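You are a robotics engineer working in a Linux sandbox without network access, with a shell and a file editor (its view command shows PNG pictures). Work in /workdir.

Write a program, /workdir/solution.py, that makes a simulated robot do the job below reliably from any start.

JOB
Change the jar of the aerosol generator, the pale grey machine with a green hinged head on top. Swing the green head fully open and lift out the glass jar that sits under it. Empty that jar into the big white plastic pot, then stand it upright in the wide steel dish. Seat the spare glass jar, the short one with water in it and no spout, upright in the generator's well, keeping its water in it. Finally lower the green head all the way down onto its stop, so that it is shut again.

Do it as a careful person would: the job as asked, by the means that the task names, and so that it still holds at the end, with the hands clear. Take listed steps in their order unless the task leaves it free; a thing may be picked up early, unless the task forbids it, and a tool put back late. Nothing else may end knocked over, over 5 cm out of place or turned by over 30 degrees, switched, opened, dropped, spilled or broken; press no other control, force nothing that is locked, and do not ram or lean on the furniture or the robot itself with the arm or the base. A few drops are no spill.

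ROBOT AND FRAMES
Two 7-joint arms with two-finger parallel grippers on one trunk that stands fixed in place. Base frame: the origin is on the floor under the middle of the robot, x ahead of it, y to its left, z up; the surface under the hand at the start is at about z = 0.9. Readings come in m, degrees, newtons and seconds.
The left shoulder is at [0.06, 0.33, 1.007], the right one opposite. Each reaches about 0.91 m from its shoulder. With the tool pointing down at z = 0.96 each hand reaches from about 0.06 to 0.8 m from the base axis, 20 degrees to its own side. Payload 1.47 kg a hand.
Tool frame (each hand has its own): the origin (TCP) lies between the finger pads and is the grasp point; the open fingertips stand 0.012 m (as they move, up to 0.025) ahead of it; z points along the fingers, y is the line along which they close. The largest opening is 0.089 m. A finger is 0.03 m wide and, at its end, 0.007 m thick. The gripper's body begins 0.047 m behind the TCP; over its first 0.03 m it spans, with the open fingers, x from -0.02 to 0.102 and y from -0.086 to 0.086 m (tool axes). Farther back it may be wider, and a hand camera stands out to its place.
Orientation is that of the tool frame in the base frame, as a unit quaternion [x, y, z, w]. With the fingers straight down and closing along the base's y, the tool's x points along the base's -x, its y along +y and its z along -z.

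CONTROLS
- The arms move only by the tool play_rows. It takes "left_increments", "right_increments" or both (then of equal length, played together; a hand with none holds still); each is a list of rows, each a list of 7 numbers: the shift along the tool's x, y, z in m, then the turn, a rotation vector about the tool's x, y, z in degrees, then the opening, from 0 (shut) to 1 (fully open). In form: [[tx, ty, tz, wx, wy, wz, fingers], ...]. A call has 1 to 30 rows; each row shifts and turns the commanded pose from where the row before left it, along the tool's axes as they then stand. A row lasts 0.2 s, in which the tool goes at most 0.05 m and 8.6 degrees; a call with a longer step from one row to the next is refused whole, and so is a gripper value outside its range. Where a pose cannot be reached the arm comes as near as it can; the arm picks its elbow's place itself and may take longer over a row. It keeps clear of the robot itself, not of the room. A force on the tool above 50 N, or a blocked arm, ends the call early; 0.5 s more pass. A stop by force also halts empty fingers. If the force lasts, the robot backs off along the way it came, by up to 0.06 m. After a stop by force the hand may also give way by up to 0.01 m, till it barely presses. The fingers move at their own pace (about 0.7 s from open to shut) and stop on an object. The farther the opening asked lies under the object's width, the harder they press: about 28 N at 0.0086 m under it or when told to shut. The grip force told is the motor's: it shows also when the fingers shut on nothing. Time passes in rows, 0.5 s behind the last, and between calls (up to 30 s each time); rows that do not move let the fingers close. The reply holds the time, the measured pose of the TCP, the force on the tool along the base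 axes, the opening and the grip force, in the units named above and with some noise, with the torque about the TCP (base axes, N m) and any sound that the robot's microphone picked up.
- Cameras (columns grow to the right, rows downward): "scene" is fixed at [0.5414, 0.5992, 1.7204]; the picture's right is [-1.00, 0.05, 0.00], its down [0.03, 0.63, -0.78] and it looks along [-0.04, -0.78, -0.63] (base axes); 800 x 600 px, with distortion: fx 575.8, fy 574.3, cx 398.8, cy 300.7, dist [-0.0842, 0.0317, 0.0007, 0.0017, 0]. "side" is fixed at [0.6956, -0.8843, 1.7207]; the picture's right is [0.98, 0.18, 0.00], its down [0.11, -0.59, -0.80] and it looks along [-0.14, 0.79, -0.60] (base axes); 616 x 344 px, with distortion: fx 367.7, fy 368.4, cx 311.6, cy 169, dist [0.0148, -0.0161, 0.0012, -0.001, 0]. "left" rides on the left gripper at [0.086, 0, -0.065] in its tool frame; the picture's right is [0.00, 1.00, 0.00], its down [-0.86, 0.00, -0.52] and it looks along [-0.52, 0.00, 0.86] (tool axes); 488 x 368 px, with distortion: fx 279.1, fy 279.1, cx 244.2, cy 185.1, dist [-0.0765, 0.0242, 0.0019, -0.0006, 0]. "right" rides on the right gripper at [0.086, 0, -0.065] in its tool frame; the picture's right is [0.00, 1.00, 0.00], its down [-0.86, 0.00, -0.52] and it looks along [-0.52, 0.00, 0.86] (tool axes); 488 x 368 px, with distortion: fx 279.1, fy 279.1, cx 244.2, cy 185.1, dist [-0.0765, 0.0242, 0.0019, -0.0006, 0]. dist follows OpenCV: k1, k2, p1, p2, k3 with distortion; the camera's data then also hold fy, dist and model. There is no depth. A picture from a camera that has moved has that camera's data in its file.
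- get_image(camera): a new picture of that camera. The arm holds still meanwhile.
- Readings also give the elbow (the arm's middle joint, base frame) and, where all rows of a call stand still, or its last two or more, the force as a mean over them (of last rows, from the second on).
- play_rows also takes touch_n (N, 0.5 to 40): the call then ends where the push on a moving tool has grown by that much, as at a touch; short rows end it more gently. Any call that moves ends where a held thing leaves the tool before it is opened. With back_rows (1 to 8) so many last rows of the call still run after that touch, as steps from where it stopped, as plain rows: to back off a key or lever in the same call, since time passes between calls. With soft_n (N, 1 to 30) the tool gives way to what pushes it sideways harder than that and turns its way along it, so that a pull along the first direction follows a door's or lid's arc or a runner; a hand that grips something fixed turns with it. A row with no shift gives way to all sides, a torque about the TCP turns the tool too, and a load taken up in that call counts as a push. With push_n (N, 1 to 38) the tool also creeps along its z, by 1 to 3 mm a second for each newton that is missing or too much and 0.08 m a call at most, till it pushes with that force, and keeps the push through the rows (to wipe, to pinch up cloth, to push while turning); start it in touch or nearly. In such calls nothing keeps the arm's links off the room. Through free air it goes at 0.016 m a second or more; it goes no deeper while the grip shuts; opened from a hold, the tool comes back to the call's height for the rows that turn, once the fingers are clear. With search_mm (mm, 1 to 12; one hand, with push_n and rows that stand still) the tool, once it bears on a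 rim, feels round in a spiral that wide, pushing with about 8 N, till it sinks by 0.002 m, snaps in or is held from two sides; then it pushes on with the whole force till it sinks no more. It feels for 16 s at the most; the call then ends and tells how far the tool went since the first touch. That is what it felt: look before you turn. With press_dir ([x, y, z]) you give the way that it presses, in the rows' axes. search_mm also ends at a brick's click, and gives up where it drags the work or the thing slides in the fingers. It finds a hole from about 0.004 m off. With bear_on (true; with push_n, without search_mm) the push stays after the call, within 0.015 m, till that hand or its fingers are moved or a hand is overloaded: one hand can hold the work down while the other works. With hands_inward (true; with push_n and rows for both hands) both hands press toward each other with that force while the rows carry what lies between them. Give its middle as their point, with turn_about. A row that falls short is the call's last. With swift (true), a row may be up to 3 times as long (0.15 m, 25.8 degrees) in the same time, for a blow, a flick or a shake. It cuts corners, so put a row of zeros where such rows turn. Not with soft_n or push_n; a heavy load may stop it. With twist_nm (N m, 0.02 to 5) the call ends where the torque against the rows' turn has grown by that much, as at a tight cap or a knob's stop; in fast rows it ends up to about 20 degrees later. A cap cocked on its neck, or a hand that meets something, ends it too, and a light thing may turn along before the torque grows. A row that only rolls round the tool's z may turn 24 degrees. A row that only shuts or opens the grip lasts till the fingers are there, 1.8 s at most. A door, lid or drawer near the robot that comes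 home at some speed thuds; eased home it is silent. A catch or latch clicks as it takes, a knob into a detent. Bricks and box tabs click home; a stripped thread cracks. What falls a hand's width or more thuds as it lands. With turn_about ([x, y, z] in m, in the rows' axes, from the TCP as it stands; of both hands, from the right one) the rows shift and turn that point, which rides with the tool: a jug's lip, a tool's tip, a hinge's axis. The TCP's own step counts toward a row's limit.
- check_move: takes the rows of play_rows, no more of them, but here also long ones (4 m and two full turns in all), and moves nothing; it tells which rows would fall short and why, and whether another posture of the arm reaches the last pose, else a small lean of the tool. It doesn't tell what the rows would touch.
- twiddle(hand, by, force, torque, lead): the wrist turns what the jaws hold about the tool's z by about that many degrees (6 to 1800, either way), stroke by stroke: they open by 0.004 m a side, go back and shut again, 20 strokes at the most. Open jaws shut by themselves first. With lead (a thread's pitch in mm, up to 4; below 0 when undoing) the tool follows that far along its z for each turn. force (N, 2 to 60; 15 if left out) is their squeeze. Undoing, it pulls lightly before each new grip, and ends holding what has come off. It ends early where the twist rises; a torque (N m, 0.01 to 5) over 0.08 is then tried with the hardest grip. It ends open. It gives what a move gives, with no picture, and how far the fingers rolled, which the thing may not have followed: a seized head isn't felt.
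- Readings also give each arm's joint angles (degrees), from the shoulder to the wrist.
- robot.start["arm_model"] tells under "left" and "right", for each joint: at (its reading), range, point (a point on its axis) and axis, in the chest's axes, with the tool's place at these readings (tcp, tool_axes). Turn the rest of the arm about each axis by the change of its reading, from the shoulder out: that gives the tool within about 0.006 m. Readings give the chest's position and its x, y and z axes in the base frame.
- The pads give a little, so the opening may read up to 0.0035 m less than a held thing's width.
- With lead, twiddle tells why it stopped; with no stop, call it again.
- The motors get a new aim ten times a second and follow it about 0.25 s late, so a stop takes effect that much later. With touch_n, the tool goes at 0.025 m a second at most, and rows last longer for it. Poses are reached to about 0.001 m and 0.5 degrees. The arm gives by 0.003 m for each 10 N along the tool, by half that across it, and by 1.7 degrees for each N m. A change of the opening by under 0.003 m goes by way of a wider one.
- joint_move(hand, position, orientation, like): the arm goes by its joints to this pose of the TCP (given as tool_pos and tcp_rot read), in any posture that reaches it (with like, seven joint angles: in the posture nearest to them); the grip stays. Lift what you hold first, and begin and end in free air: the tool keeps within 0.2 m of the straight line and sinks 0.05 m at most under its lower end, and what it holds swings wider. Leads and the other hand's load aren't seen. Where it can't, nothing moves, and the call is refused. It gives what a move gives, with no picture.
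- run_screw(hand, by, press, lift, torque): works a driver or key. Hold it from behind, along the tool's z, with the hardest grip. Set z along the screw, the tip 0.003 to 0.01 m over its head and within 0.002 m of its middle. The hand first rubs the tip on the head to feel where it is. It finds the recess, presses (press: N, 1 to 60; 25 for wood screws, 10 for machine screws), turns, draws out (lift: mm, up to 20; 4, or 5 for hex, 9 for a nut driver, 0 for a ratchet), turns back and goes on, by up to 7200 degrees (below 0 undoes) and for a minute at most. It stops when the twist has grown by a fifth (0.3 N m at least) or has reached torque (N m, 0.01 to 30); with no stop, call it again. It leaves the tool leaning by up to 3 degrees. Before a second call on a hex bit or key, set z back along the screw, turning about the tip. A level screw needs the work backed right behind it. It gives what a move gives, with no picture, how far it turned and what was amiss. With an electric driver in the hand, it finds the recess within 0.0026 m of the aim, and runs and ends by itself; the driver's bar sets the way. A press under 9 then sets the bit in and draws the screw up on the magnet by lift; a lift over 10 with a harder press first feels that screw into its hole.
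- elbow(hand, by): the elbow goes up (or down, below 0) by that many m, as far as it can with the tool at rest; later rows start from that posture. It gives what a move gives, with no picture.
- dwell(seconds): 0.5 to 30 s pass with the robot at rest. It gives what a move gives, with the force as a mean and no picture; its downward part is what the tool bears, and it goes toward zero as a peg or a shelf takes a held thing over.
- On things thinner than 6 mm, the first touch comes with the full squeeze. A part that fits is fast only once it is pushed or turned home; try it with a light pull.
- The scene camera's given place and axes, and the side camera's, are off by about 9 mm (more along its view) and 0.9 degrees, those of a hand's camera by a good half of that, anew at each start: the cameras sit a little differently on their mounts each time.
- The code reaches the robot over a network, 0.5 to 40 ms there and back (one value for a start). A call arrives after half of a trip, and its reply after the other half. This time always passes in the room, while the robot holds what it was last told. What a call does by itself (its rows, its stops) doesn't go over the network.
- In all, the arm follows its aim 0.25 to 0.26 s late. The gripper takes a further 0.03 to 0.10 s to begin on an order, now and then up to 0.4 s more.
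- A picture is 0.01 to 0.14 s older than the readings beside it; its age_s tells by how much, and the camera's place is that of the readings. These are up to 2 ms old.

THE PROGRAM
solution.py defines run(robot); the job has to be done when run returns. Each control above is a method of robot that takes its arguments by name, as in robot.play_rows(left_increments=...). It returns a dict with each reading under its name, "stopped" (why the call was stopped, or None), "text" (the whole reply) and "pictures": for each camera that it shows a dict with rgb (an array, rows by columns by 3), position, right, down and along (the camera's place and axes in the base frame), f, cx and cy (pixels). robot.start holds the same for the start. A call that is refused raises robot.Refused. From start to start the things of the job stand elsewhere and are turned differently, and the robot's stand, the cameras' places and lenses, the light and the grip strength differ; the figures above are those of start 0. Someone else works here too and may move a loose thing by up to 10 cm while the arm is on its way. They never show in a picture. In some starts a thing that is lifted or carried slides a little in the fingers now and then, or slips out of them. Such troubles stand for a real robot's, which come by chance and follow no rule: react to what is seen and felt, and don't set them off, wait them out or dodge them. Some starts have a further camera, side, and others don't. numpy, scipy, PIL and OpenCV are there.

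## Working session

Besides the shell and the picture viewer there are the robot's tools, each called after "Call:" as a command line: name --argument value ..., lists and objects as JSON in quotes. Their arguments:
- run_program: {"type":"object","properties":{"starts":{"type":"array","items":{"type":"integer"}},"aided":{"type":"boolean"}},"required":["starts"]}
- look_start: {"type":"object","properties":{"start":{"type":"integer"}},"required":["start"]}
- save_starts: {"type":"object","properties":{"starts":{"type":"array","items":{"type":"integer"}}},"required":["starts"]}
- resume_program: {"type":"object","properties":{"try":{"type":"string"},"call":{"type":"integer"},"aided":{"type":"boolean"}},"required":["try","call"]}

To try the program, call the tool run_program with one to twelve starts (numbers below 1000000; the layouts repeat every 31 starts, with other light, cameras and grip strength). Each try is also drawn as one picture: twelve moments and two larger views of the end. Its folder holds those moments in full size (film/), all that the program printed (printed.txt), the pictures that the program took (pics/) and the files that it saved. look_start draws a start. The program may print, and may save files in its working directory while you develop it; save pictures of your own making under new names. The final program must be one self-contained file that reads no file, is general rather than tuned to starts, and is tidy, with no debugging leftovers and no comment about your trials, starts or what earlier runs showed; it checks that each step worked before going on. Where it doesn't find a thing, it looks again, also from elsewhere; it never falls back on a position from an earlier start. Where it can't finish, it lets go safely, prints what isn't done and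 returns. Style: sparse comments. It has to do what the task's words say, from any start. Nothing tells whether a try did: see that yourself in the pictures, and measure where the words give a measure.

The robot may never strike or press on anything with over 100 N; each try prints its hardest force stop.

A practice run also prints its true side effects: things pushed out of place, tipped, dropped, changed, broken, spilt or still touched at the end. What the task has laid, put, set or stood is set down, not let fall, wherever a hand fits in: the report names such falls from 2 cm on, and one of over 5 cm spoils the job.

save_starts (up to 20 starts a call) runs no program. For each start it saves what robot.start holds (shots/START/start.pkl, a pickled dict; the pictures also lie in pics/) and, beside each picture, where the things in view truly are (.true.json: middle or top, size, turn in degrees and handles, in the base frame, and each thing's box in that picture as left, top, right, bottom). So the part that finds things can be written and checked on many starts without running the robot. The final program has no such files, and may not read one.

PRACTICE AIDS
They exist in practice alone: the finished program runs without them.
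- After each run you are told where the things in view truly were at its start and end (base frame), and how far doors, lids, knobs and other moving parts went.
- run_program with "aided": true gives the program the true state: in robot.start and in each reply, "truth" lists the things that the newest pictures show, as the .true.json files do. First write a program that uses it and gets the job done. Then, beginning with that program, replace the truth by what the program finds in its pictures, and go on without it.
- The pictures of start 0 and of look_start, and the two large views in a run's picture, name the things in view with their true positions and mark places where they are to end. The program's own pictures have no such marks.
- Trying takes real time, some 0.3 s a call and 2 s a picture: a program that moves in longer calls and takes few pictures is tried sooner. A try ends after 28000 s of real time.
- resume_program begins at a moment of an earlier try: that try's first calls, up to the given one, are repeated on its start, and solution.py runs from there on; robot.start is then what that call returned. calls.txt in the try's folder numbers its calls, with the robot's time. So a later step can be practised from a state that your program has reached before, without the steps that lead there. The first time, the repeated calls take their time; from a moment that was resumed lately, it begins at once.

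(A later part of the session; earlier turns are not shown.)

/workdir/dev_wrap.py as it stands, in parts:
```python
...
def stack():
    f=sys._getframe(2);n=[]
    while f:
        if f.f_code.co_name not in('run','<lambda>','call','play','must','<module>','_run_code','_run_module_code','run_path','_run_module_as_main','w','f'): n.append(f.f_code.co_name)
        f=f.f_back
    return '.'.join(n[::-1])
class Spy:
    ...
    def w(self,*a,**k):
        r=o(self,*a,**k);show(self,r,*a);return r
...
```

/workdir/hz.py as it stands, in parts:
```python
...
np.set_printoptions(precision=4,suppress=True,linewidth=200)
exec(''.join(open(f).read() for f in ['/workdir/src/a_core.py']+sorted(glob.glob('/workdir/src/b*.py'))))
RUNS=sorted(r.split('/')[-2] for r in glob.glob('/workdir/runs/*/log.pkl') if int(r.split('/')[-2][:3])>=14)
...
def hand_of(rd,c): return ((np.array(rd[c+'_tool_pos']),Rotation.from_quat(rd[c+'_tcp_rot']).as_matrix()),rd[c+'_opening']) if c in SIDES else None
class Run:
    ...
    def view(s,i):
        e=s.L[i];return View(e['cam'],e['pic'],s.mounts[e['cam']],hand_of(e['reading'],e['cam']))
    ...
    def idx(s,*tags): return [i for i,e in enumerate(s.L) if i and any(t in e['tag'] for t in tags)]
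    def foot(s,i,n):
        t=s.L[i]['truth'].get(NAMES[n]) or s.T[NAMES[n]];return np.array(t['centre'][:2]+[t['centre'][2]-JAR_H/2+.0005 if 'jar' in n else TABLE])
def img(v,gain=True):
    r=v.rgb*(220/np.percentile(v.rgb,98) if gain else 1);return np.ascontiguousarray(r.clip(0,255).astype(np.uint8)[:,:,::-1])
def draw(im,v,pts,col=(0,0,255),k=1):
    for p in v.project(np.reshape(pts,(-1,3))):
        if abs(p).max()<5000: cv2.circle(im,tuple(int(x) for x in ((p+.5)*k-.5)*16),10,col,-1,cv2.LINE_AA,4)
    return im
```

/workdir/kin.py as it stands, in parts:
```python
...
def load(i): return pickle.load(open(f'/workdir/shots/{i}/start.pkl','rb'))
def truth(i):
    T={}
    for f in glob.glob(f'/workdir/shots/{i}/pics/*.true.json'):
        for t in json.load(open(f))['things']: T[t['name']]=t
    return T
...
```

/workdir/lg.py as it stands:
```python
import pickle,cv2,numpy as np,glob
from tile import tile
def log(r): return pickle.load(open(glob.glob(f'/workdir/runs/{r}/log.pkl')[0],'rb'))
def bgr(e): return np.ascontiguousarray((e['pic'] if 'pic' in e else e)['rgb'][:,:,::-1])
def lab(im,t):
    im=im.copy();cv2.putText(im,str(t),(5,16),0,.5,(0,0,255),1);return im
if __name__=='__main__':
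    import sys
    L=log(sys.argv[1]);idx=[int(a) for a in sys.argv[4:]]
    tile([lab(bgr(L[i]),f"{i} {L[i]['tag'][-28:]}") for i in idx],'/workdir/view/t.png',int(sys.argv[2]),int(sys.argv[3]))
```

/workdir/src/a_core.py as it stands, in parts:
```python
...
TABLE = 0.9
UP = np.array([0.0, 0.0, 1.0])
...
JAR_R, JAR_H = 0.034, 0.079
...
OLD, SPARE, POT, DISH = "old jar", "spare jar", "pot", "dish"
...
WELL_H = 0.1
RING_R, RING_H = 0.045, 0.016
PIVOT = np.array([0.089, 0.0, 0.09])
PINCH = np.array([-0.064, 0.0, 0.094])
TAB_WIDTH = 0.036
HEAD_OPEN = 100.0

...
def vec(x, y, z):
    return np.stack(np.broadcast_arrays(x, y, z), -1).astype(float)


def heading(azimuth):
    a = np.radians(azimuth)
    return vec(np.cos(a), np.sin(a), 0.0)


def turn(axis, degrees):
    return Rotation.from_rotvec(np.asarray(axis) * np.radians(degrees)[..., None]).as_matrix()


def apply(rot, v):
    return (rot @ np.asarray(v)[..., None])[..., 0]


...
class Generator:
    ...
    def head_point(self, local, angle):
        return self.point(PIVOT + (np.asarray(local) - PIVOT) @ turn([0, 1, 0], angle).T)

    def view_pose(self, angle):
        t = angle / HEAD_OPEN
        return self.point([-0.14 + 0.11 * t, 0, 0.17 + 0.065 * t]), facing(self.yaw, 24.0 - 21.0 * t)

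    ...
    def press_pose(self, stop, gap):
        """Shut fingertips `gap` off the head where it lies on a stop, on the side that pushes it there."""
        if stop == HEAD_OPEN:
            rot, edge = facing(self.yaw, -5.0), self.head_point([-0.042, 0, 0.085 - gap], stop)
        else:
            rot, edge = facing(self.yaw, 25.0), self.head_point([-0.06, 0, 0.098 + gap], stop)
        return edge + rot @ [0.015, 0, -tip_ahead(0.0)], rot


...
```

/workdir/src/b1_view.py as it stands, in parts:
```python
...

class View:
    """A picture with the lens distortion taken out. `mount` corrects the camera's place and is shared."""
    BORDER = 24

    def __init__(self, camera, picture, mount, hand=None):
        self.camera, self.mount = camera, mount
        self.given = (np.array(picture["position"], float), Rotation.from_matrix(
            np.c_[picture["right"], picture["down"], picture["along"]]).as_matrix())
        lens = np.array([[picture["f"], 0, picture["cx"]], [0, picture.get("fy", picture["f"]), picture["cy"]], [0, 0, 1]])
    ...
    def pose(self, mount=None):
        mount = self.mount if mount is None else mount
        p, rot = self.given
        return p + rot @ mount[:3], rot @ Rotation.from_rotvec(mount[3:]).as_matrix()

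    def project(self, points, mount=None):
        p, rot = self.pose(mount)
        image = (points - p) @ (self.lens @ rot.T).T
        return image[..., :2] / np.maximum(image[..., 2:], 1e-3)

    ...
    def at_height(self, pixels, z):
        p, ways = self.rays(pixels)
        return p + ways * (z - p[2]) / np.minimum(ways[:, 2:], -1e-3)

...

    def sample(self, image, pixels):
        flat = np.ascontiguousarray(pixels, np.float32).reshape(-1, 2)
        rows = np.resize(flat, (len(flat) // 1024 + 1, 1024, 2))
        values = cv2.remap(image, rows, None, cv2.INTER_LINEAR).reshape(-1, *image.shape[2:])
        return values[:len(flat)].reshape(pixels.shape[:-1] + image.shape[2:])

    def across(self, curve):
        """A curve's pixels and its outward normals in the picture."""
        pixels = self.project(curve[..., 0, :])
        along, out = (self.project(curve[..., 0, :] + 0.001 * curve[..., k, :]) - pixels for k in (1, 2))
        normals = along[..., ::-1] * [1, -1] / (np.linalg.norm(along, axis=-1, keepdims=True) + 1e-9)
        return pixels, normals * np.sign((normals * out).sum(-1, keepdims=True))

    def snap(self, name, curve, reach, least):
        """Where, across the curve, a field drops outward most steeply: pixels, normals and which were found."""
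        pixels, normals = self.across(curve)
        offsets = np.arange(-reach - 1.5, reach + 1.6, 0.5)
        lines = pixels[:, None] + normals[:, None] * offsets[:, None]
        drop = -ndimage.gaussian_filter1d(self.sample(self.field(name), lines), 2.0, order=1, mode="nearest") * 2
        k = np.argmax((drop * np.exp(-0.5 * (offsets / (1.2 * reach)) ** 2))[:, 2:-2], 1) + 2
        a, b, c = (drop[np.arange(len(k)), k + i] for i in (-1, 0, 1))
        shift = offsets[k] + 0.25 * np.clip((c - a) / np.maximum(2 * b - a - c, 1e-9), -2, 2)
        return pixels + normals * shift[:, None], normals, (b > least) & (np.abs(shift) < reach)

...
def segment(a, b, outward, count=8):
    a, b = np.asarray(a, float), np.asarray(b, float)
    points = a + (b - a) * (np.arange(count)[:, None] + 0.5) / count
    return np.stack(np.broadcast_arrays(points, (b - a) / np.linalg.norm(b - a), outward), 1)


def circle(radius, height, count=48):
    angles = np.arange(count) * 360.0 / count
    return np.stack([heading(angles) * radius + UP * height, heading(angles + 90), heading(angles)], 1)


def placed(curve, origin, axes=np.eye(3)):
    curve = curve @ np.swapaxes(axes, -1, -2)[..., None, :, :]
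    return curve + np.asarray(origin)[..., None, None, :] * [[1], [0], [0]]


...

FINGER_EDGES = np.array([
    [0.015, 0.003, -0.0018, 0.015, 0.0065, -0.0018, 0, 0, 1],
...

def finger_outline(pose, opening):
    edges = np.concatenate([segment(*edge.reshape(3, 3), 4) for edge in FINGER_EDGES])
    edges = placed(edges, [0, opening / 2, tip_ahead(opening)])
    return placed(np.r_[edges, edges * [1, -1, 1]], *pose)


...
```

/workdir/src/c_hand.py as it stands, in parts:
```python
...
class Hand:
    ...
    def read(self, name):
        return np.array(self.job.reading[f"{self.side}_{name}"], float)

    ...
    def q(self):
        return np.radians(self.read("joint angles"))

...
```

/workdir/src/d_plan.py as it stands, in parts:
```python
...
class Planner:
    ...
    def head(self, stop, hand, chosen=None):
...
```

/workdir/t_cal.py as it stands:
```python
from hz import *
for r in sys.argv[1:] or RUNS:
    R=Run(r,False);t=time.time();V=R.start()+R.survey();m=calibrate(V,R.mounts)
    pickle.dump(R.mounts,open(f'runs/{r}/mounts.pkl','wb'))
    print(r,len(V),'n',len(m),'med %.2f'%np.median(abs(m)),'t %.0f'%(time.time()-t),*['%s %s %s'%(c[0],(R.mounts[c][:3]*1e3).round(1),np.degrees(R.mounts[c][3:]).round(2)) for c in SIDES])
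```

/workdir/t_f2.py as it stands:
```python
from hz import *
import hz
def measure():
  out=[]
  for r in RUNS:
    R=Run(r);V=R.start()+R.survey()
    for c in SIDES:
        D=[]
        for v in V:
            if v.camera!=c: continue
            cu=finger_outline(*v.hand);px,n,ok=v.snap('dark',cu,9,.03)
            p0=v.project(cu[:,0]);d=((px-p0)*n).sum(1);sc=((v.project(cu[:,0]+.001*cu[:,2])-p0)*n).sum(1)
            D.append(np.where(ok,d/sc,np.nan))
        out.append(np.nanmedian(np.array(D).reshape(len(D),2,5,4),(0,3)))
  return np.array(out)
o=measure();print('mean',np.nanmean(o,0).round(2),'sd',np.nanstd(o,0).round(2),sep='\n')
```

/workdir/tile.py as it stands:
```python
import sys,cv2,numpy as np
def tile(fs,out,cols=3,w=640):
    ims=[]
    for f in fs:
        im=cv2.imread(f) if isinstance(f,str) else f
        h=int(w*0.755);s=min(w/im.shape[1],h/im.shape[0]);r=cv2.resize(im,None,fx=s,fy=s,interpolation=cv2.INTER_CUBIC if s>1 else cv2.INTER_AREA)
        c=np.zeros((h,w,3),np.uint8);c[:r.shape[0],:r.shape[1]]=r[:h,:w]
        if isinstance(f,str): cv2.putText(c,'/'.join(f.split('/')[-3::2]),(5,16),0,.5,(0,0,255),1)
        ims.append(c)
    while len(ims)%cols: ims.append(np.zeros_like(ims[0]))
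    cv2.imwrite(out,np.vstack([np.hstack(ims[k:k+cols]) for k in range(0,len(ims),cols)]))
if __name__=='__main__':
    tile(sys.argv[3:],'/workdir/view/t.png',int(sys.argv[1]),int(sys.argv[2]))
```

```bash
cd /workdir; python - <<'E'
s=open('src/b1_view.py').read()
a=s.index("FINGER_EDGES = ");b=s.index("def finger_outline")
s=s[:a]+'''# Edges of a finger from the middle of its pad's tip: start, end, outward direction.
FINGER_EDGES = np.array([
    [0.015, 0.003, -0.002, 0.015, 0.0065, -0.002, 0, 0, 1],
    [0.01, 0.0, -0.0018, -0.012, 0.0, -0.0018, 0, 0, 1],
    [-0.0145, 0.0, -0.004, -0.0145, 0.0, -0.028, -1, 0, 0],
    [0.015, 0.0075, -0.004, 0.015, 0.0075, -0.014, 0, 1, 0],
    [0.015, 0.0085, -0.02, 0.015, 0.0085, -0.036, 0, 1, 0]])


'''+s[b:]
open('src/b1_view.py','w').write(s)
s=open('t_cal.py').read().replace("'n',len(m),'med %.2f'%np.median(abs(m)),","")
open('t_cal.py','w').write(s)
E
python t_cal.py; python t_f2.py 2>&1 | tail -6
```

```text
014_start12 11 t 6 l [ 1.1 -5.8  1.8] [-0.09  0.22  0.51] r [-5.2  1.2  3.4] [-0.11  0.52 -0.63]
014_start22 11 t 6 l [ 0.9 -2.9 10.8] [-0.18  0.34  0.63] r [-0.2 -0.4  1.7] [0.05 0.16 0.17]
015_start13 11 t 6 l [-0.6  0.1 -7.6] [ 0.4  -0.08  0.22] r [-3.2 -0.1 -3.4] [ 0.16 -0.22  0.14]
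015_start27 11 t 6 l [ 0.5 -2.8 -3.6] [-0.14 -0.33 -0.68] r [ 7.7  1.8 -4.9] [-0.41 -0.06  0.09]
015_start29 11 t 6 l [5.4 3.9 0.3] [-0.34  0.31  0.32] r [-1.1  1.9 14.5] [-0.05 -0.24 -0.27]
015_start4 11 t 6 l [ 3.6 -1.1 -0. ] [-0.33  0.11  0.14] r [ 1.2  4.7 -8.9] [ 0.11 -0.35 -0.47]
015_start6 11 t 8 l [8.2 7.5 4.2] [ 0.19  0.11 -0.46] r [-5.3 -1.5  3.1] [ 0.09 -0.14  0.04]
015_start9 11 t 8 l [-1.  -5.7 -4.4] [-0.33  0.04 -0.13] r [-1.2 -2.8  9.9] [-0.06  0.54  0.63]
016_start13 11 t 9 l [-0.4  0.1 -7.8] [ 0.38 -0.12  0.18] r [-3.  -0.3 -3.1] [ 0.14 -0.18  0.32]
016_start27 13 t 12 l [ 0.6 -2.3 -3.3] [-0.08 -0.37 -0.66] r [ 7.7  1.6 -5. ] [-0.45 -0.05  0.1 ]
016_start32 13 t 12 l [ 1.1 -0.4 -7.2] [0.03 0.02 0.45] r [-0.  -2.6  3. ] [ 0.15 -0.2  -0.08]
016_start33 13 t 12 l [-0.2  2.6  6.4] [ 0.15  0.64 -0.22] r [ 0.7 -1.2 -5. ] [-0.1   0.37  0.28]
016_start36 13 t 11 l [-2.   6.4 -6.5] [0.05 0.48 0.13] r [5.6 1.6 2. ] [-0.07 -0.4  -0.22]
016_start38 10 t 7 l [2.8 6.2 2.5] [ 0.5  -0.03  0.62] r [-0.7 -0.3  0.2] [ 0.22 -0.19 -0.36]
016_start39 10 t 7 l [-0.1  0.8 -2.5] [-0.23  0.05 -0.25] r [-1.2  2.2  1.1] [-0.13  0.23  0.18]
016_start41 13 t 11 l [-1.5 -0.8  1.6] [-0.24  0.02 -0.36] r [-1.   7.7 -0.1] [ 0.38 -0.14  0.35]
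mean
[[-0.04 -0.11  0.01 -0.09  0.  ]
 [ 0.02 -0.06 -0.14 -0.07 -0.11]]
sd
[[0.31 0.55 0.59 0.19 0.33]
 [0.51 0.46 0.32 0.21 0.33]]
```

```bash
cd /workdir; cat > t_v.py <<'E'
from hz import *
def bal(v):
    g=v.rgb.mean(2);lo,hi=np.percentile(g[v.valid>0],[55,92]);w=np.median(v.rgb[(g>=lo)&(g<=hi)&(v.valid>0)],0);return v.rgb/w
ims=[]
for r,tag,k in (('016_start32','survey',3),('016_start39','survey',0),('016_start33','close_in',2),('016_start41','close_in',0),('016_start36','stand_in_dish',1),('016_start13','stand_in_dish',2)):
    R=Run(r);v=R.view(R.idx(tag)[k]);b=cv2.GaussianBlur(bal(v),(0,0),1.0)
    t=((b[...,1]+b[...,2])/2-b[...,0])
    ims+=[img(v),cv2.cvtColor((100+t*1300).clip(0,255).astype(np.uint8),8)]
tile(ims,'view/t.png',4,500)
E
python t_v.py
```

```text
(no output)
```

View /workdir/view/t.png

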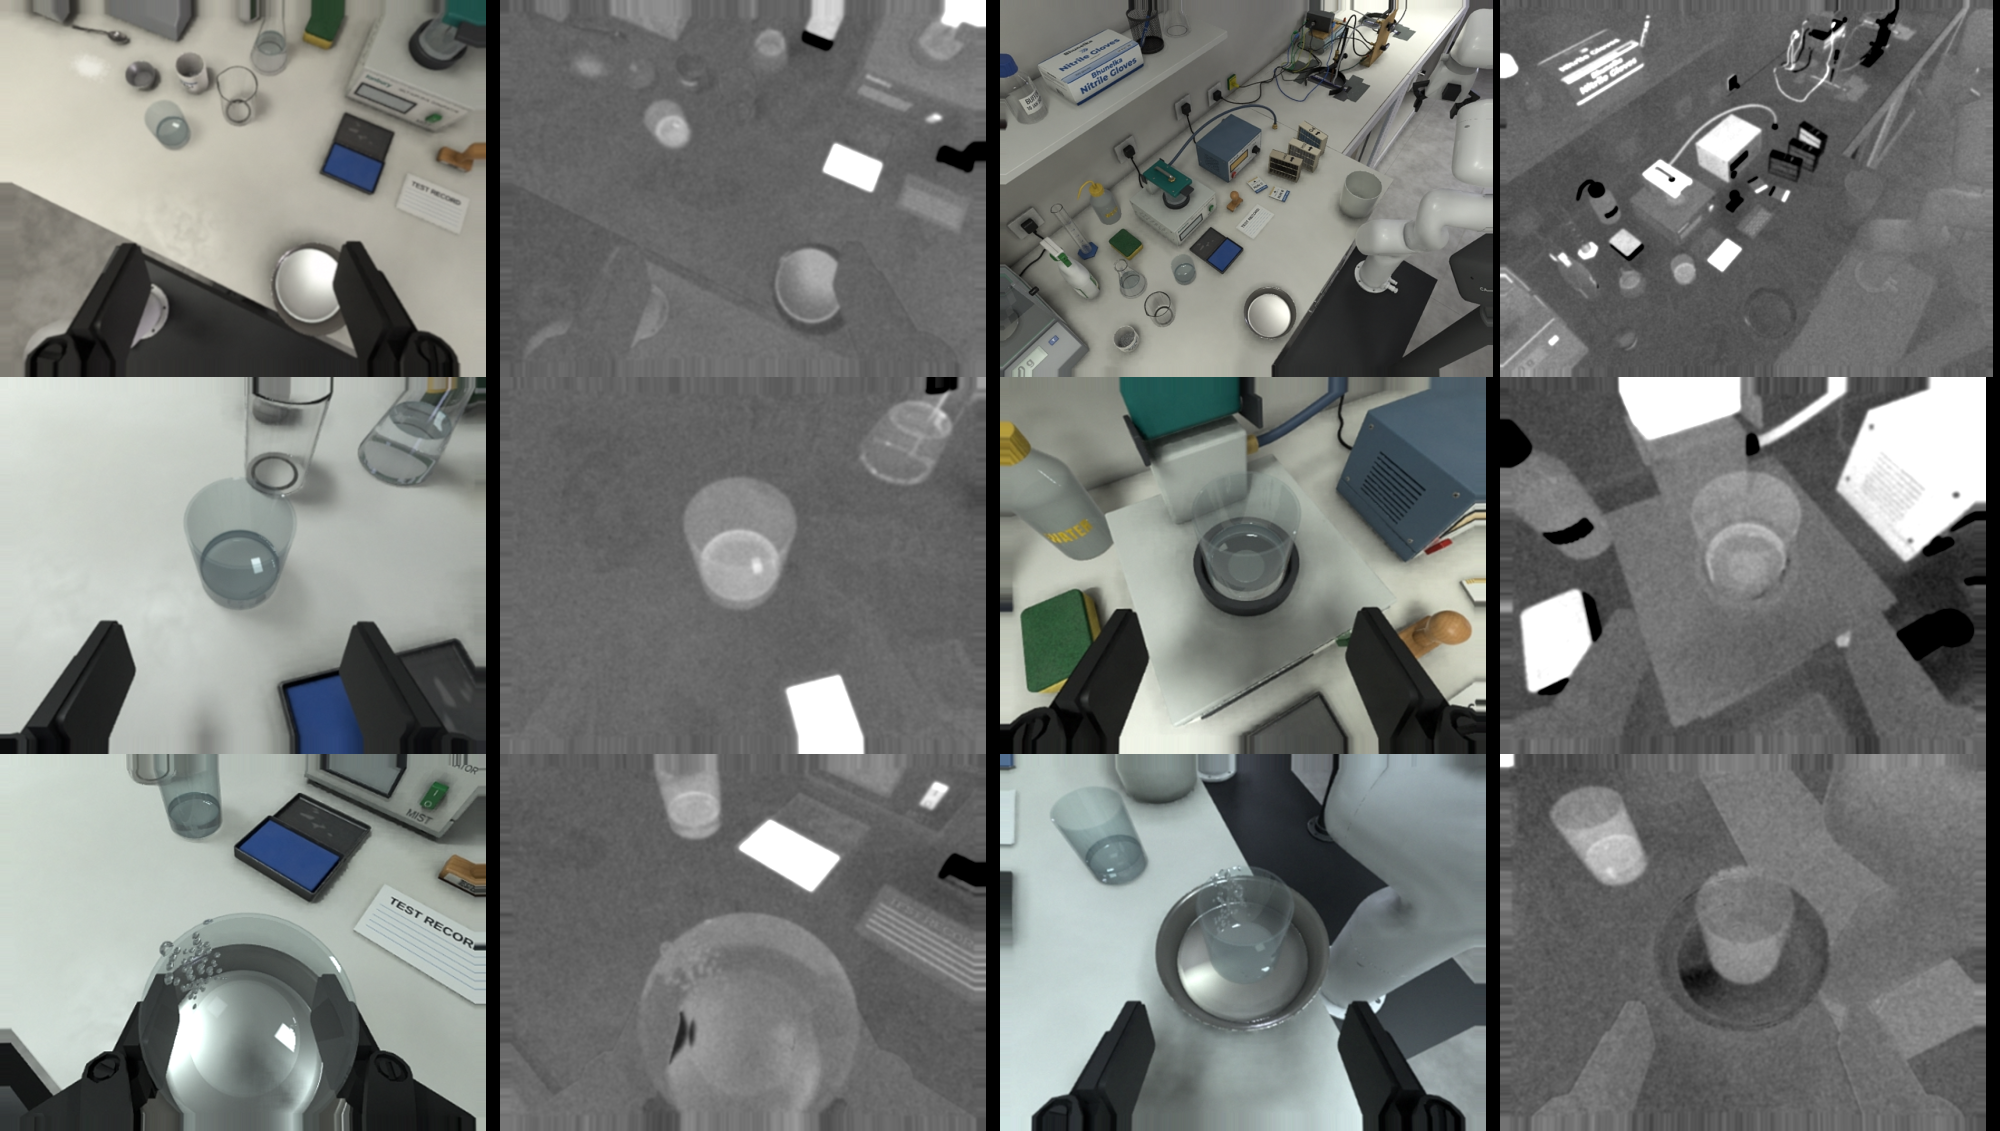

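```bash
cd /workdir; python - <<'E'
s=open('src/b1_view.py').read()
s=s.replace('''    def sample(self, image, pixels):
''','''    def _balanced(self):
        grey = self.rgb.mean(2)
        low, high = np.percentile(grey[self.valid > 0], [55, 92])
        return self.rgb / np.median(self.rgb[(grey >= low) & (grey <= high) & (self.valid > 0)], 0).clip(1)

    def _green(self):
        """The blue-green of the generator's head."""
        r, g, b = np.moveaxis(self.field("balanced"), 2, 0)
        return (np.minimum(g, b) - r - np.maximum(b - g, 0)).clip(0)

    def _tint(self):
        """The faint blue-green of the jars' glass and of water."""
        return cv2.GaussianBlur(self.field("balanced") @ np.float32([-1, 0.5, 0.5]), (0, 0), 1.0)

    def _grain(self):
        """Which way the edges run, as cosine and sine of twice their angle; faint and strong edges count alike."""
        grey = cv2.GaussianBlur(self.field("dark"), (0, 0), 0.8)
        gx, gy = (cv2.Sobel(grey, cv2.CV_32F, k, 1 - k, scale=0.125) for k in (1, 0))
        square = gx ** 2 + gy ** 2
        floor = (3 * np.median(np.sqrt(square))) ** 2
        crest = square / (cv2.dilate(square, np.ones((5, 5))) + floor)
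        return np.dstack([gx ** 2 - gy ** 2, 2 * gx * gy]) * (crest / (square + 1e-12))[..., None]

    def blurred(self, name, sigma):
        if (name, sigma) not in self.fields:
            self.fields[name, sigma] = cv2.GaussianBlur(self.field(name), (0, 0), sigma)
        return self.fields[name, sigma]

    def sample(self, image, pixels):
''')
s=s.replace('''    def snap(self''','''    def edge_along(self, curve, blur):
        """How well the picture's edges follow a curve, and where the curve is in view."""
        pixels, normals = self.across(curve)
        grain = self.sample(self.blurred("grain", blur), pixels)
        x, y = normals[..., 0], normals[..., 1]
        return (grain[..., 0] * (x * x - y * y) + grain[..., 1] * 2 * x * y) * np.hypot(1, blur / 1.2), self.shows(pixels)

    def glass_inside(self, curve, blur):
        """How well a curve has glass or water on its inner side, and where the curve is in view."""
        pixels, normals = self.across(curve)
        tint, width = self.blurred("tint", blur / 2), 1.0 + blur
        step = (self.sample(tint, pixels - normals * width) - self.sample(tint, pixels + normals * width)) / GLASS_TINT
        return np.tanh(step) * np.exp(-(step / 5) ** 2), self.shows(pixels)

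    def shows(self, pixels):
        return self.sample(self.valid, pixels)

    def snap(self''')
s=s.replace("class View:","GLASS_TINT = 0.03\n\n\nclass View:")
open('src/b1_view.py','w').write(s)
E
cat > src/b2_fit.py <<'E'


# ---------------------------------------------------------------- shapes and their fits

def cylinder_outline(foot, axes, radius, height, eye, count=48):
    """The outline of cylinders as seen from `eye`: the far part of the top, the near part of the foot, the sides."""
    local = apply(np.swapaxes(axes, -1, -2), eye - foot)
    bearing = np.degrees(np.arctan2(local[..., 1:2], local[..., :1]))
    half = np.degrees(np.arccos(np.minimum(radius / np.hypot(local[..., :1], local[..., 1:2]), 1)))
    around = (np.arange(count) + 0.5) * 360.0 / count - 180.0
    out = heading(bearing + around)
    arcs = np.stack([out * radius + UP * height * (np.abs(around) > half)[..., None], np.cross(UP, out), out], -2)
    ups = (np.arange(count // 8) + 0.5) / (count // 8)
    out = heading(bearing + half * np.repeat([1, -1], len(ups)))
    sides = np.stack(np.broadcast_arrays(out * radius + UP * height * np.tile(ups, 2)[:, None], UP, out), -2)
    return placed(np.concatenate([arcs, sides], -3), foot, axes)


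def head_outline(gen, eye):
    """Edges of the head's plate between a face turned to `eye` and one turned away."""
    origin = gen.head_point([0, 0, 0], gen.angle)
    axes = gen.axes @ turn([0, 1, 0], gen.angle)
    local = (eye - origin) @ axes
    edges = []
    for along in range(3):
        i, j = (along + 1) % 3, (along + 2) % 3
        for a, b in ((0, 0), (0, 1), (1, 0), (1, 1)):
            ends, out = PLATE.copy(), np.zeros(3)
            ends[:, i], ends[:, j], out[i], out[j] = PLATE[a, i], PLATE[b, j], 2 * a - 1, 2 * b - 1
            turned = (local - ends[0]) * out
            if turned[i] * turned[j] < 0:
                ends -= out * PLATE_ROUNDING * (1 - np.hypot(*turned[[i, j]]) / np.abs(turned[[i, j]]).sum())
                edges.append(segment(*ends, out, (16, 12, 2)[along]))
    return placed(np.concatenate(edges), origin, axes)


def leaning(lean):
    """Axes of jars whose tops lean by these degrees toward x and y."""
    return Rotation.from_rotvec(np.radians(vec(-lean[..., 1], lean[..., 0], 0.0)).reshape(-1, 3)).as_matrix().reshape(
        lean.shape[:-1] + (3, 3))


def pooled(results, doubt):
    """The mean support over all that is in view; `doubt` is a share of a picture counted as showing nothing."""
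    return (sum((support * seen).mean(-1) for support, seen in results)
            / (sum(seen.mean(-1) for _, seen in results) + doubt))


def climb(score, start, spread, rng, rounds=7, count=200):
    """Random search for the best score, narrowing round the best samples."""
    best, mean, root = np.array(start, float), np.array(start, float), np.diag(spread)
    for k in range(rounds):
        samples = np.r_[[best], mean + rng.normal(size=(count, len(mean))) @ root.T]
        scores = score(samples)
        order = np.argsort(-scores)[:count // 8]
        best, mean = samples[order[0]], samples[order].mean(0)
        scatter = np.cov(samples[order].T) + 0.1 * root @ root.T
        root = np.linalg.cholesky(scatter + 1e-14 * np.eye(len(mean)))
    return best, scores.max()


def fit_edges(outlines, start, spread, reaches):
    """Fits curves to the edges near them. `outlines(x)` lists (view, field, curve, least edge strength).

    Gives the parameters and the share of each curve that lies on an edge."""
    x, steps = np.array(start, float), np.diag(spread) * 0.01
    for reach in reaches:
        rows, offsets = [], []
        nudged = [outlines(x + step, x) for step in steps]
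        for k, (view, field, curve, least) in enumerate(outlines(x, x)):
            pixels, normals, found = view.snap(field, curve, reach, least)
            here = view.project(curve[:, 0])
            found &= view.shows(pixels) > 0
            rows.append(np.stack([((view.project(n[k][2][:, 0]) - here) * normals).sum(1) for n in nudged], 1)[found] * 100)
            offsets.append(((pixels - here) * normals).sum(1)[found])
        matrix, wanted, prior = np.concatenate(rows), np.concatenate(offsets), (x - start) / spread
        change = np.zeros(len(x))
        for scale in np.geomspace(reach, max(0.5, reach / 6), 6):
            weights = 1 / (scale ** 2 + (matrix @ change - wanted) ** 2)
            change = np.linalg.solve(matrix.T * weights @ matrix + np.eye(len(x)), matrix.T * weights @ wanted - prior)
        x = x + change * spread
    return x, [(np.abs(o - r @ change) < 1.2).sum() for r, o in zip(rows, offsets)]
E
python - <<'E'
s=open('/workdir/src/a_core.py').read()
s=s.replace("TAB_WIDTH = 0.036\n","PLATE = np.array([[-0.05, -0.04, 0.086], [0.094, 0.04, 0.1]])\nPLATE_ROUNDING = 0.003\nTAB_WIDTH = 0.036\n")
open('/workdir/src/a_core.py','w').write(s)
E
cat > t_h.py <<'E'
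from hz import *
ims=[]
for r,tag,k in (('016_start32','swing_head',0),('016_start32','swing_head',1),('016_start33','swing_head',3),('016_start33','swing_head',4),('016_start41','close_in',0),('016_start36','lift',1)):
    R=Run(r);i=R.idx(tag)[k];v=R.view(i);g=Generator(R.W,0,R.L[i]['truth']['generator head']['now']);eye=v.pose()[0];K=2
    im=cv2.resize(img(v),None,fx=K,fy=K,interpolation=cv2.INTER_CUBIC)
    draw(im,v,head_outline(g,eye)[:,0],k=K);draw(im,v,cylinder_outline(g.well,np.eye(3),RING_R,RING_H,eye)[:,0],(0,255,255),k=K)
    ims.append(im[60:660,240:840])
cv2.imwrite('view/t.png',np.vstack([np.hstack(ims[:3]),np.hstack(ims[3:])]))
E
python t_h.py
```

```text
(no output)
```

View /workdir/view/t.png

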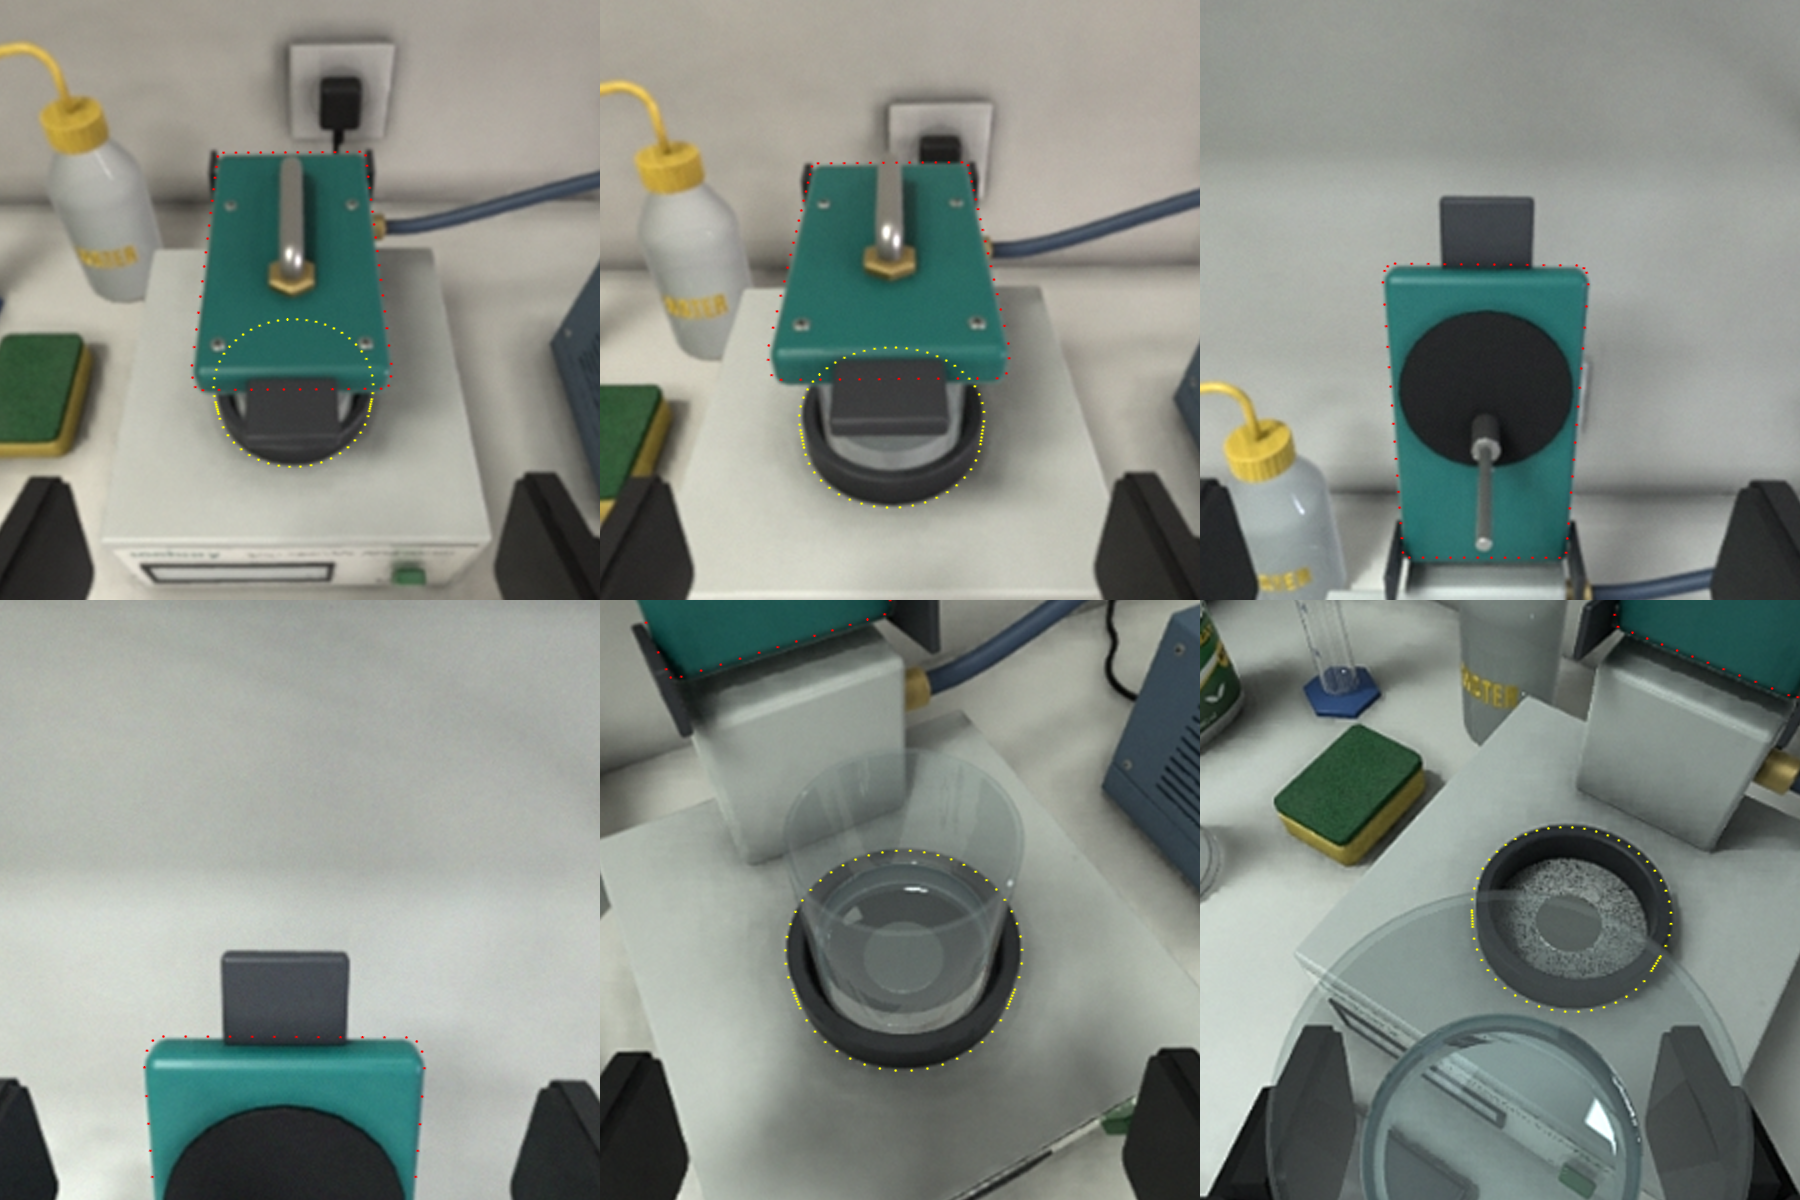

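```bash
cd /workdir; python - <<'E'
s=open('src/b2_fit.py').read()
a=s.index("def head_outline");b=s.index("def leaning")
s=s[:a]+'''def plate_outline(eye):
    """Edges of the head's plate between a face turned to `eye` and one turned away, in the head's frame."""
    edges = []
    for along in range(3):
        i, j = (along + 1) % 3, (along + 2) % 3
        for a, b in ((0, 0), (0, 1), (1, 0), (1, 1)):
            ends, out = PLATE.copy(), np.zeros(3)
            ends[:, i], ends[:, j], out[i], out[j] = PLATE[a, i], PLATE[b, j], 2 * a - 1, 2 * b - 1
            turned = ((eye - ends[0]) * out)[[i, j]]
            if turned.prod() < 0:
                ends -= out * PLATE_ROUNDING * (1 - np.hypot(*turned) / np.abs(turned).sum())
                ends[:, along] += [0.004, -0.004]
                edges.append(segment(*ends, out, (16, 12, 1)[along]))
    return np.concatenate(edges)


'''+s[b:]
a=s.index("def fit_edges")
s=s[:a]+'''def fit_generator(views, gen, spread, reaches):
    """Fits the head's plate and the well's ring to the edges near them.

    `spread` is how sure x, y, z, yaw and angle are beforehand. Also gives how many points of each lie on an edge."""
    def frames(x):
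        g = Generator(x[:3], *x[3:])
        return g.head_frame(), (g.well, g.axes)

    start = np.r_[gen.well, gen.yaw, gen.angle]
    x = start
    for reach in reaches:
        nudged = [frames(x + step) for step in np.diag(spread) * 0.01]
        rows, offsets, parts = [], [], []
        for view in views:
            for part, (origin, axes) in enumerate(frames(x)):
                eye = (view.pose()[0] - origin) @ axes
                local = cylinder_outline(np.zeros(3), np.eye(3), RING_R, RING_H, eye) if part else plate_outline(eye)
                curve = placed(local, origin, axes)
                pixels, normals, found = view.snap("dark" if part else "green", curve, reach, 0.02)
                found &= view.shows(pixels) > 0
                if part:
                    found &= view.sample(view.blurred("green", 2.0), pixels) < 0.04
                here = view.project(curve[:, 0])
                rates = [((view.project(placed(local, *n[part])[:, 0]) - here) * normals).sum(1) for n in nudged]
                rows.append(np.transpose(rates)[found] * 100)
                offsets.append(((pixels - here) * normals).sum(1)[found])
                parts += [part] * found.sum()
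        rows, offsets, change = np.concatenate(rows), np.concatenate(offsets), np.zeros(5)
        for scale in np.geomspace(reach, max(0.6, reach / 6), 6):
            weighted = rows.T / (scale ** 2 + (rows @ change - offsets) ** 2)
            change = np.linalg.solve(weighted @ rows + np.eye(5), weighted @ offsets - (x - start) / spread)
        x = x + change * spread
    return Generator(x[:3], *x[3:]), np.bincount(np.int_(parts), np.abs(rows @ change - offsets) < 1.2, 2)
'''
open('src/b2_fit.py','w').write(s)
s=open('src/a_core.py').read()
s=s.replace('''    def view_pose(self''','''    def head_frame(self):
        return self.head_point([0, 0, 0], self.angle), self.axes @ turn([0, 1, 0], self.angle)

    def view_pose(self''')
open('src/a_core.py','w').write(s)
E
cat > t_h2.py <<'E'
import hz
from hz import *
D=[]
for r in RUNS:
    R=Run(r)
    for i in R.idx('swing_head','seat.held','lift.held'):
        if 'lift' in R.L[i]['tag'] and i!=R.idx('lift.held')[1]: continue
        v=R.view(i);g=Generator(R.W,0,R.L[i]['truth']['generator head']['now']);D.append((v,g))
def res(p):
    hz.PLATE[:]=np.array([[p[0],-p[1],p[2]],[p[3],p[1],p[4]]]);hz.PLATE_ROUNDING=p[5];out=[]
    for v,g in D:
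        o,a=g.head_frame();out.append(placed(plate_outline((v.pose()[0]-o)@a),o,a));out.append(cylinder_outline(g.well,np.eye(3),p[6],p[7],v.pose()[0]))
    return out
p0=np.array([-.05,.04,.086,.094,.1,.003,.045,.016]);C=res(p0)
S=[D[k//2][0].snap('dark' if k%2 else 'green',c,3,.02) for k,c in enumerate(C)]
S=[(px,n,f&(D[k//2][0].shows(px)>0)&((D[k//2][0].sample(D[k//2][0].blurred('green',2.),px)<.04)|(k%2==0))) for k,(px,n,f) in enumerate(S)]
def err(p): return np.concatenate([((D[k//2][0].project(c[:,0])-S[k][0])*S[k][1]).sum(1)[S[k][2]] for k,c in enumerate(res(p)) if len(c)==len(S[k][0])]+[(p-p0)*1000])
try:
    r=least_squares(err,p0,loss='cauchy',f_scale=.7,x_scale=.001,max_nfev=8);print(r.x*1e3,np.median(abs(err(p0))),np.median(abs(r.fun)))
except ValueError as e:
    # topology changed: one linear step
    e0=err(p0);J=np.stack([(err(p0+np.eye(8)[k]*1e-6)-e0)/1e-6 for k in range(8)],1);d=np.zeros(8)
    for it in range(8): w=1/(.5+(e0+J@d)**2);d=-np.linalg.solve(J.T*w@J,J.T*w@e0)
    print((p0+d)*1e3,np.median(abs(e0)),np.median(abs(e0+J@d)))
E
python t_h2.py
```

```text
Traceback (most recent call last):
  File "/workdir/t_h2.py", line 7, in <module>
    if 'lift' in R.L[i]['tag'] and i!=R.idx('lift.held')[1]: continue
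                                      ~~~~~~~~~~~~~~~~~~^^^
IndexError: list index out of range
```

```bash
cd /workdir; sed -i "s/i!=R.idx('lift.held')\[1\]/[i]!=R.idx('lift.held','lift.well_held')[1:2]/; s/'seat.held','lift.held'):/'seat.held','lift.'):/" t_h2.py; python t_h2.py
```

```text
[-49.0271  39.2652  82.5052  93.6425 100.1084   4.3617  43.8297  18.5699] 1.0151677993781476 0.5278637429928259
```

```bash
cd /workdir; python - <<'E'
s=open('src/a_core.py').read()
s=s.replace("[[-0.05, -0.04, 0.086], [0.094, 0.04, 0.1]]","[[-0.0492, -0.0394, 0.0824], [0.0936, 0.0394, 0.1]]").replace("PLATE_ROUNDING = 0.003","PLATE_ROUNDING = 0.004").replace("RING_R, RING_H = 0.045, 0.016","RING_R, RING_H = 0.0439, 0.0185")
s=s.replace("[-0.042, 0, 0.085 - gap]","[-0.042, 0, 0.083 - gap]")
open('src/a_core.py','w').write(s)
s=open('src/b2_fit.py').read()
s+='''

def spot_head(view):
    """The shut head as the patch of its colour that is nearest its size: its middle, and how well the size fits."""
    colour = cv2.GaussianBlur(view.field("balanced"), (0, 0), 1.0)
    mask = (view.blurred("green", 1.0) > 0.4 * colour.max(2) + 0.02) & (view.valid > 0)
    size = np.prod(np.ptp(PLATE, axis=0)[:2])
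    best = None, 0.0
    for contour in cv2.findContours(mask.astype(np.uint8), cv2.RETR_EXTERNAL, cv2.CHAIN_APPROX_NONE)[0]:
        points = view.at_height(contour[:, 0], TABLE + WELL_H + PLATE[:, 2].mean())[:, :2].astype(np.float32)
        middle, sides, _ = cv2.minAreaRect(points)
        ratio = cv2.contourArea(points) / (1.2 * size)
        fit = min(ratio, 1 / (ratio + 1e-9)) * (max(sides) < 0.22)
        if fit > best[1]:
            best = np.array(middle), fit
    return best
'''
open('src/b2_fit.py','w').write(s)
E
cat > t_g.py <<'E'
from hz import *
import kin
for i in range(31):
    if i==3: continue
    st=kin.load(i);W=np.array(kin.truth(i)['well of the generator']['top']);o=[]
    for c,p in st['pictures'].items():
        m,f=spot_head(View(c,p,np.zeros(6),hand_of(st,c)))
        o.append('%s %.2f %s'%(c[:2],f,'' if m is None else ((m-W[:2]-[.022,0])*1e3).round().astype(int)))
    print(i,*['%-22s'%x for x in o])
E
python t_g.py
```

```text
0 sc 0.68 [ 8 -4]        ri 0.48 [-10  -6]      le 0.36 [11 10]        si 0.52 [6 4]         
1 sc 0.62 [-5 17]        ri 0.53 [-6  5]        le 0.59 [12  1]        si 0.57 [0 5]         
2 sc 0.62 [ 6 -8]        ri 0.00                le 0.42 [-8 -3]        si 0.73 [-9 -8]       
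4 sc 0.75 [-1 -2]        ri 0.56 [-12  -2]      le 0.00                si 0.57 [9 2]         
5 sc 0.75 [-12  -1]      ri 0.00                le 0.39 [-11   6]      si 0.51 [ 9 -4]       
6 sc 0.75 [ 28 -17]      ri 0.60 [12  7]        le 0.00                si 0.52 [15 -9]       
7 sc 0.76 [3 1]          ri 0.00                le 0.51 [0 6]          si 0.52 [ 4 -1]       
8 sc 0.60 [ 0 12]        ri 0.48 [1 1]          le 0.53 [-3  4]        si 0.62 [ 1 -4]       
9 sc 0.61 [-20   6]      ri 0.00                le 0.59 [-1  1]        si 0.48 [ 4 -1]       
10 sc 0.50 [-38  -7]      ri 0.47 [-4  2]        le 0.00                si 0.47 [-10  -8]     
11 sc 0.62 [ 9 20]        ri 0.00                le 0.39 [-15   0]      si 0.54 [4 1]         
12 sc 0.81 [10 -9]        ri 0.00                le 0.39 [-11   0]      si 0.72 [2 7]         
13 sc 0.86 [20 27]        ri 0.00                le 0.60 [7 2]          si 0.63 [  5 -17]     
14 sc 0.74 [ 8 -4]        ri 0.55 [-1 -3]        le 0.00                si 0.42 [-24 -17]     
15 sc 0.56 [-8 22]        ri 0.00                le 0.62 [15 -4]        si 0.53 [-11  -2]     
16 sc 0.82 [  3 -16]      ri 0.00                le 0.53 [-4 -7]        si 0.46 [-8 -6]       
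17 sc 0.62 [-5 24]        ri 0.00                le 0.59 [-12  -8]      si 0.52 [ 10 -15]     
18 sc 0.59 [-15  -7]      ri 0.00                le 0.60 [12  4]        si 0.74 [0 1]         
19 sc 0.75 [-7 14]        ri 0.52 [-11   0]      le 0.00                si 0.67 [-3 -7]       
20 sc 0.59 [-7 -5]        ri 0.53 [-2  4]        le 0.00                si 0.50 [ 3 -2]       
21 sc 0.81 [ 2 11]        ri 0.00                le 0.61 [15 -8]        si 0.56 [-4 16]       
22 sc 0.78 [-12  11]      ri 0.66 [ 6 -3]        le 0.00                si 0.56 [-16 -16]     
23 sc 0.73 [-2  8]        ri 0.00                le 0.52 [-20   2]      si 0.51 [7 7]         
24 sc 0.81 [ 13 -26]      ri 0.00                le 0.53 [-11  -3]      si 0.50 [  1 -13]     
25 sc 0.67 [-1  4]        ri 0.00                le 0.57 [-14  -1]      si 0.56 [ -4 -17]     
26 sc 0.66 [ 5 19]        ri 0.56 [25  8]        le 0.57 [14 -2]        si 0.74 [-7 -6]       
27 sc 0.77 [-9 -3]        ri 0.00                le 0.36 [-22  -1]      si 0.50 [17  6]       
28 sc 0.63 [ -4 -11]      ri 0.00                le 0.50 [ -3 -11]      si 0.50 [  6 -22]     
29 sc 0.62 [-26  23]      ri 0.00                le 0.48 [-14  -6]      si 0.56 [ 6 -3]       
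30 sc 0.82 [-2 26]        ri 0.00                le 0.50 [3 2]          si 0.50 [ 1 -8]       
```

```bash
cd /workdir; cat > t_j.py <<'E'
from hz import *
rng=np.random.default_rng(0);I=np.eye(3)
for r in RUNS[::2]:
    R=Run(r);ids=R.idx('close_in','lift')
    for n in (OLD,SPARE):
        k=[i for i in ids if (R.L[i]['n']>R.L[R.idx('stand_in_dish')[0]]['n'])==(n==SPARE)] if R.idx('stand_in_dish') else []
        if not k: continue
        V=[(R.view(i),R.foot(i,n)) for i in k[:4]]
        def sc(p):
            return pooled([v.glass_inside(placed(circle(1,0)*np.array([[1],[0],[0]])*p[:,0,None,None,None]+circle(1,0)*np.array([[0],[1],[1]]),f+UP*p[:,1:2]),.5) for v,f in V],0)
        def sj(p):
            return np.array([pooled([v.glass_inside(cylinder_outline(f+UP*q[2],I,q[0],q[1]-q[2],v.pose()[0]),.5) for v,f in V],0) for q in p])
        a,s=climb(sc,[.031,.028],[.001,.004],rng);b,t=climb(sj,[.034,.079,0],[.001,.002,.002],rng,5,60)
        print(r,n[:3],'water',(a*1e3).round(1),'%.2f'%s,'jar',(b*1e3).round(1),'%.2f'%t)
E
python t_j.py
```

```text
014_start12 old water [33. 21.] 0.68 jar [32.9 79.9  4.9] 0.42
014_start12 spa water [31.8 23.5] 0.59 jar [32.5 81.5  2.1] 0.38
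015_start29 old water [32.2 24.7] 0.66 jar [33.4 80.5  8.7] 0.33
015_start29 spa water [32.  22.5] 0.72 jar [33.8 80.   5.8] 0.54
015_start6 old water [32.4 23.4] 0.67 jar [33.6 79.   7.6] 0.44
015_start6 spa water [32.4 19.8] 0.67 jar [34.  77.8  2.8] 0.49
016_start13 old water [32.  25.4] 0.70 jar [32.9 80.8 -3.4] 0.24
016_start13 spa water [34.4 14.5] 0.45 jar [35.  74.1 -0.6] 0.46
016_start32 old water [32.8 21.8] 0.67 jar [33.5 78.9  4.8] 0.39
016_start32 spa water [32.1 20.9] 0.66 jar [33.6 78.7  1.2] 0.45
016_start36 old water [32.1 24.4] 0.64 jar [32.3 80.2 -2.2] 0.27
016_start36 spa water [32.4 20.6] 0.54 jar [33.4 78.   3.2] 0.33
016_start39 old water [32.6 21.7] 0.69 jar [34.4 77.   2.8] 0.35
016_start39 spa water [32.8 18. ] 0.69 jar [34.4 77.   0.8] 0.52
```

```bash
cd /workdir; cat > t_j2.py <<'E'
from hz import *
ims=[];I=np.eye(3)
for r,tag,k,n in (('016_start33','close_in',3,SPARE),('016_start33','lift',3,SPARE),('016_start36','close_in',1,OLD)):
    R=Run(r);i=R.idx(tag)[k];v=R.view(i);f=R.foot(i,n);K=3
    a=cv2.resize(img(v),None,fx=K,fy=K,interpolation=cv2.INTER_CUBIC);t=v.field('tint');b=cv2.cvtColor(cv2.resize((70+t*2000).clip(0,255).astype(np.uint8),None,fx=K,fy=K,interpolation=cv2.INTER_CUBIC),8)
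    c=(v.project(f+UP*.04)*K).astype(int);x0,y0=c[0]-330,min(c[1]-330,a.shape[0]-660)
    if 'lift' in tag: x0-=120;y0-=130
    for im in(a,b):
        draw(im,v,cylinder_outline(f,I,JAR_R,JAR_H,v.pose()[0])[:,0],k=K);draw(im,v,placed(circle(.032,.022),f)[:,0],(0,255,255),k=K)
    ims.append(np.vstack([a[y0:y0+660,x0:x0+660],b[y0:y0+660,x0:x0+660]]))
cv2.imwrite('view/t.png',np.hstack(ims))
E
python t_j2.py
```

```text
(no output)
```

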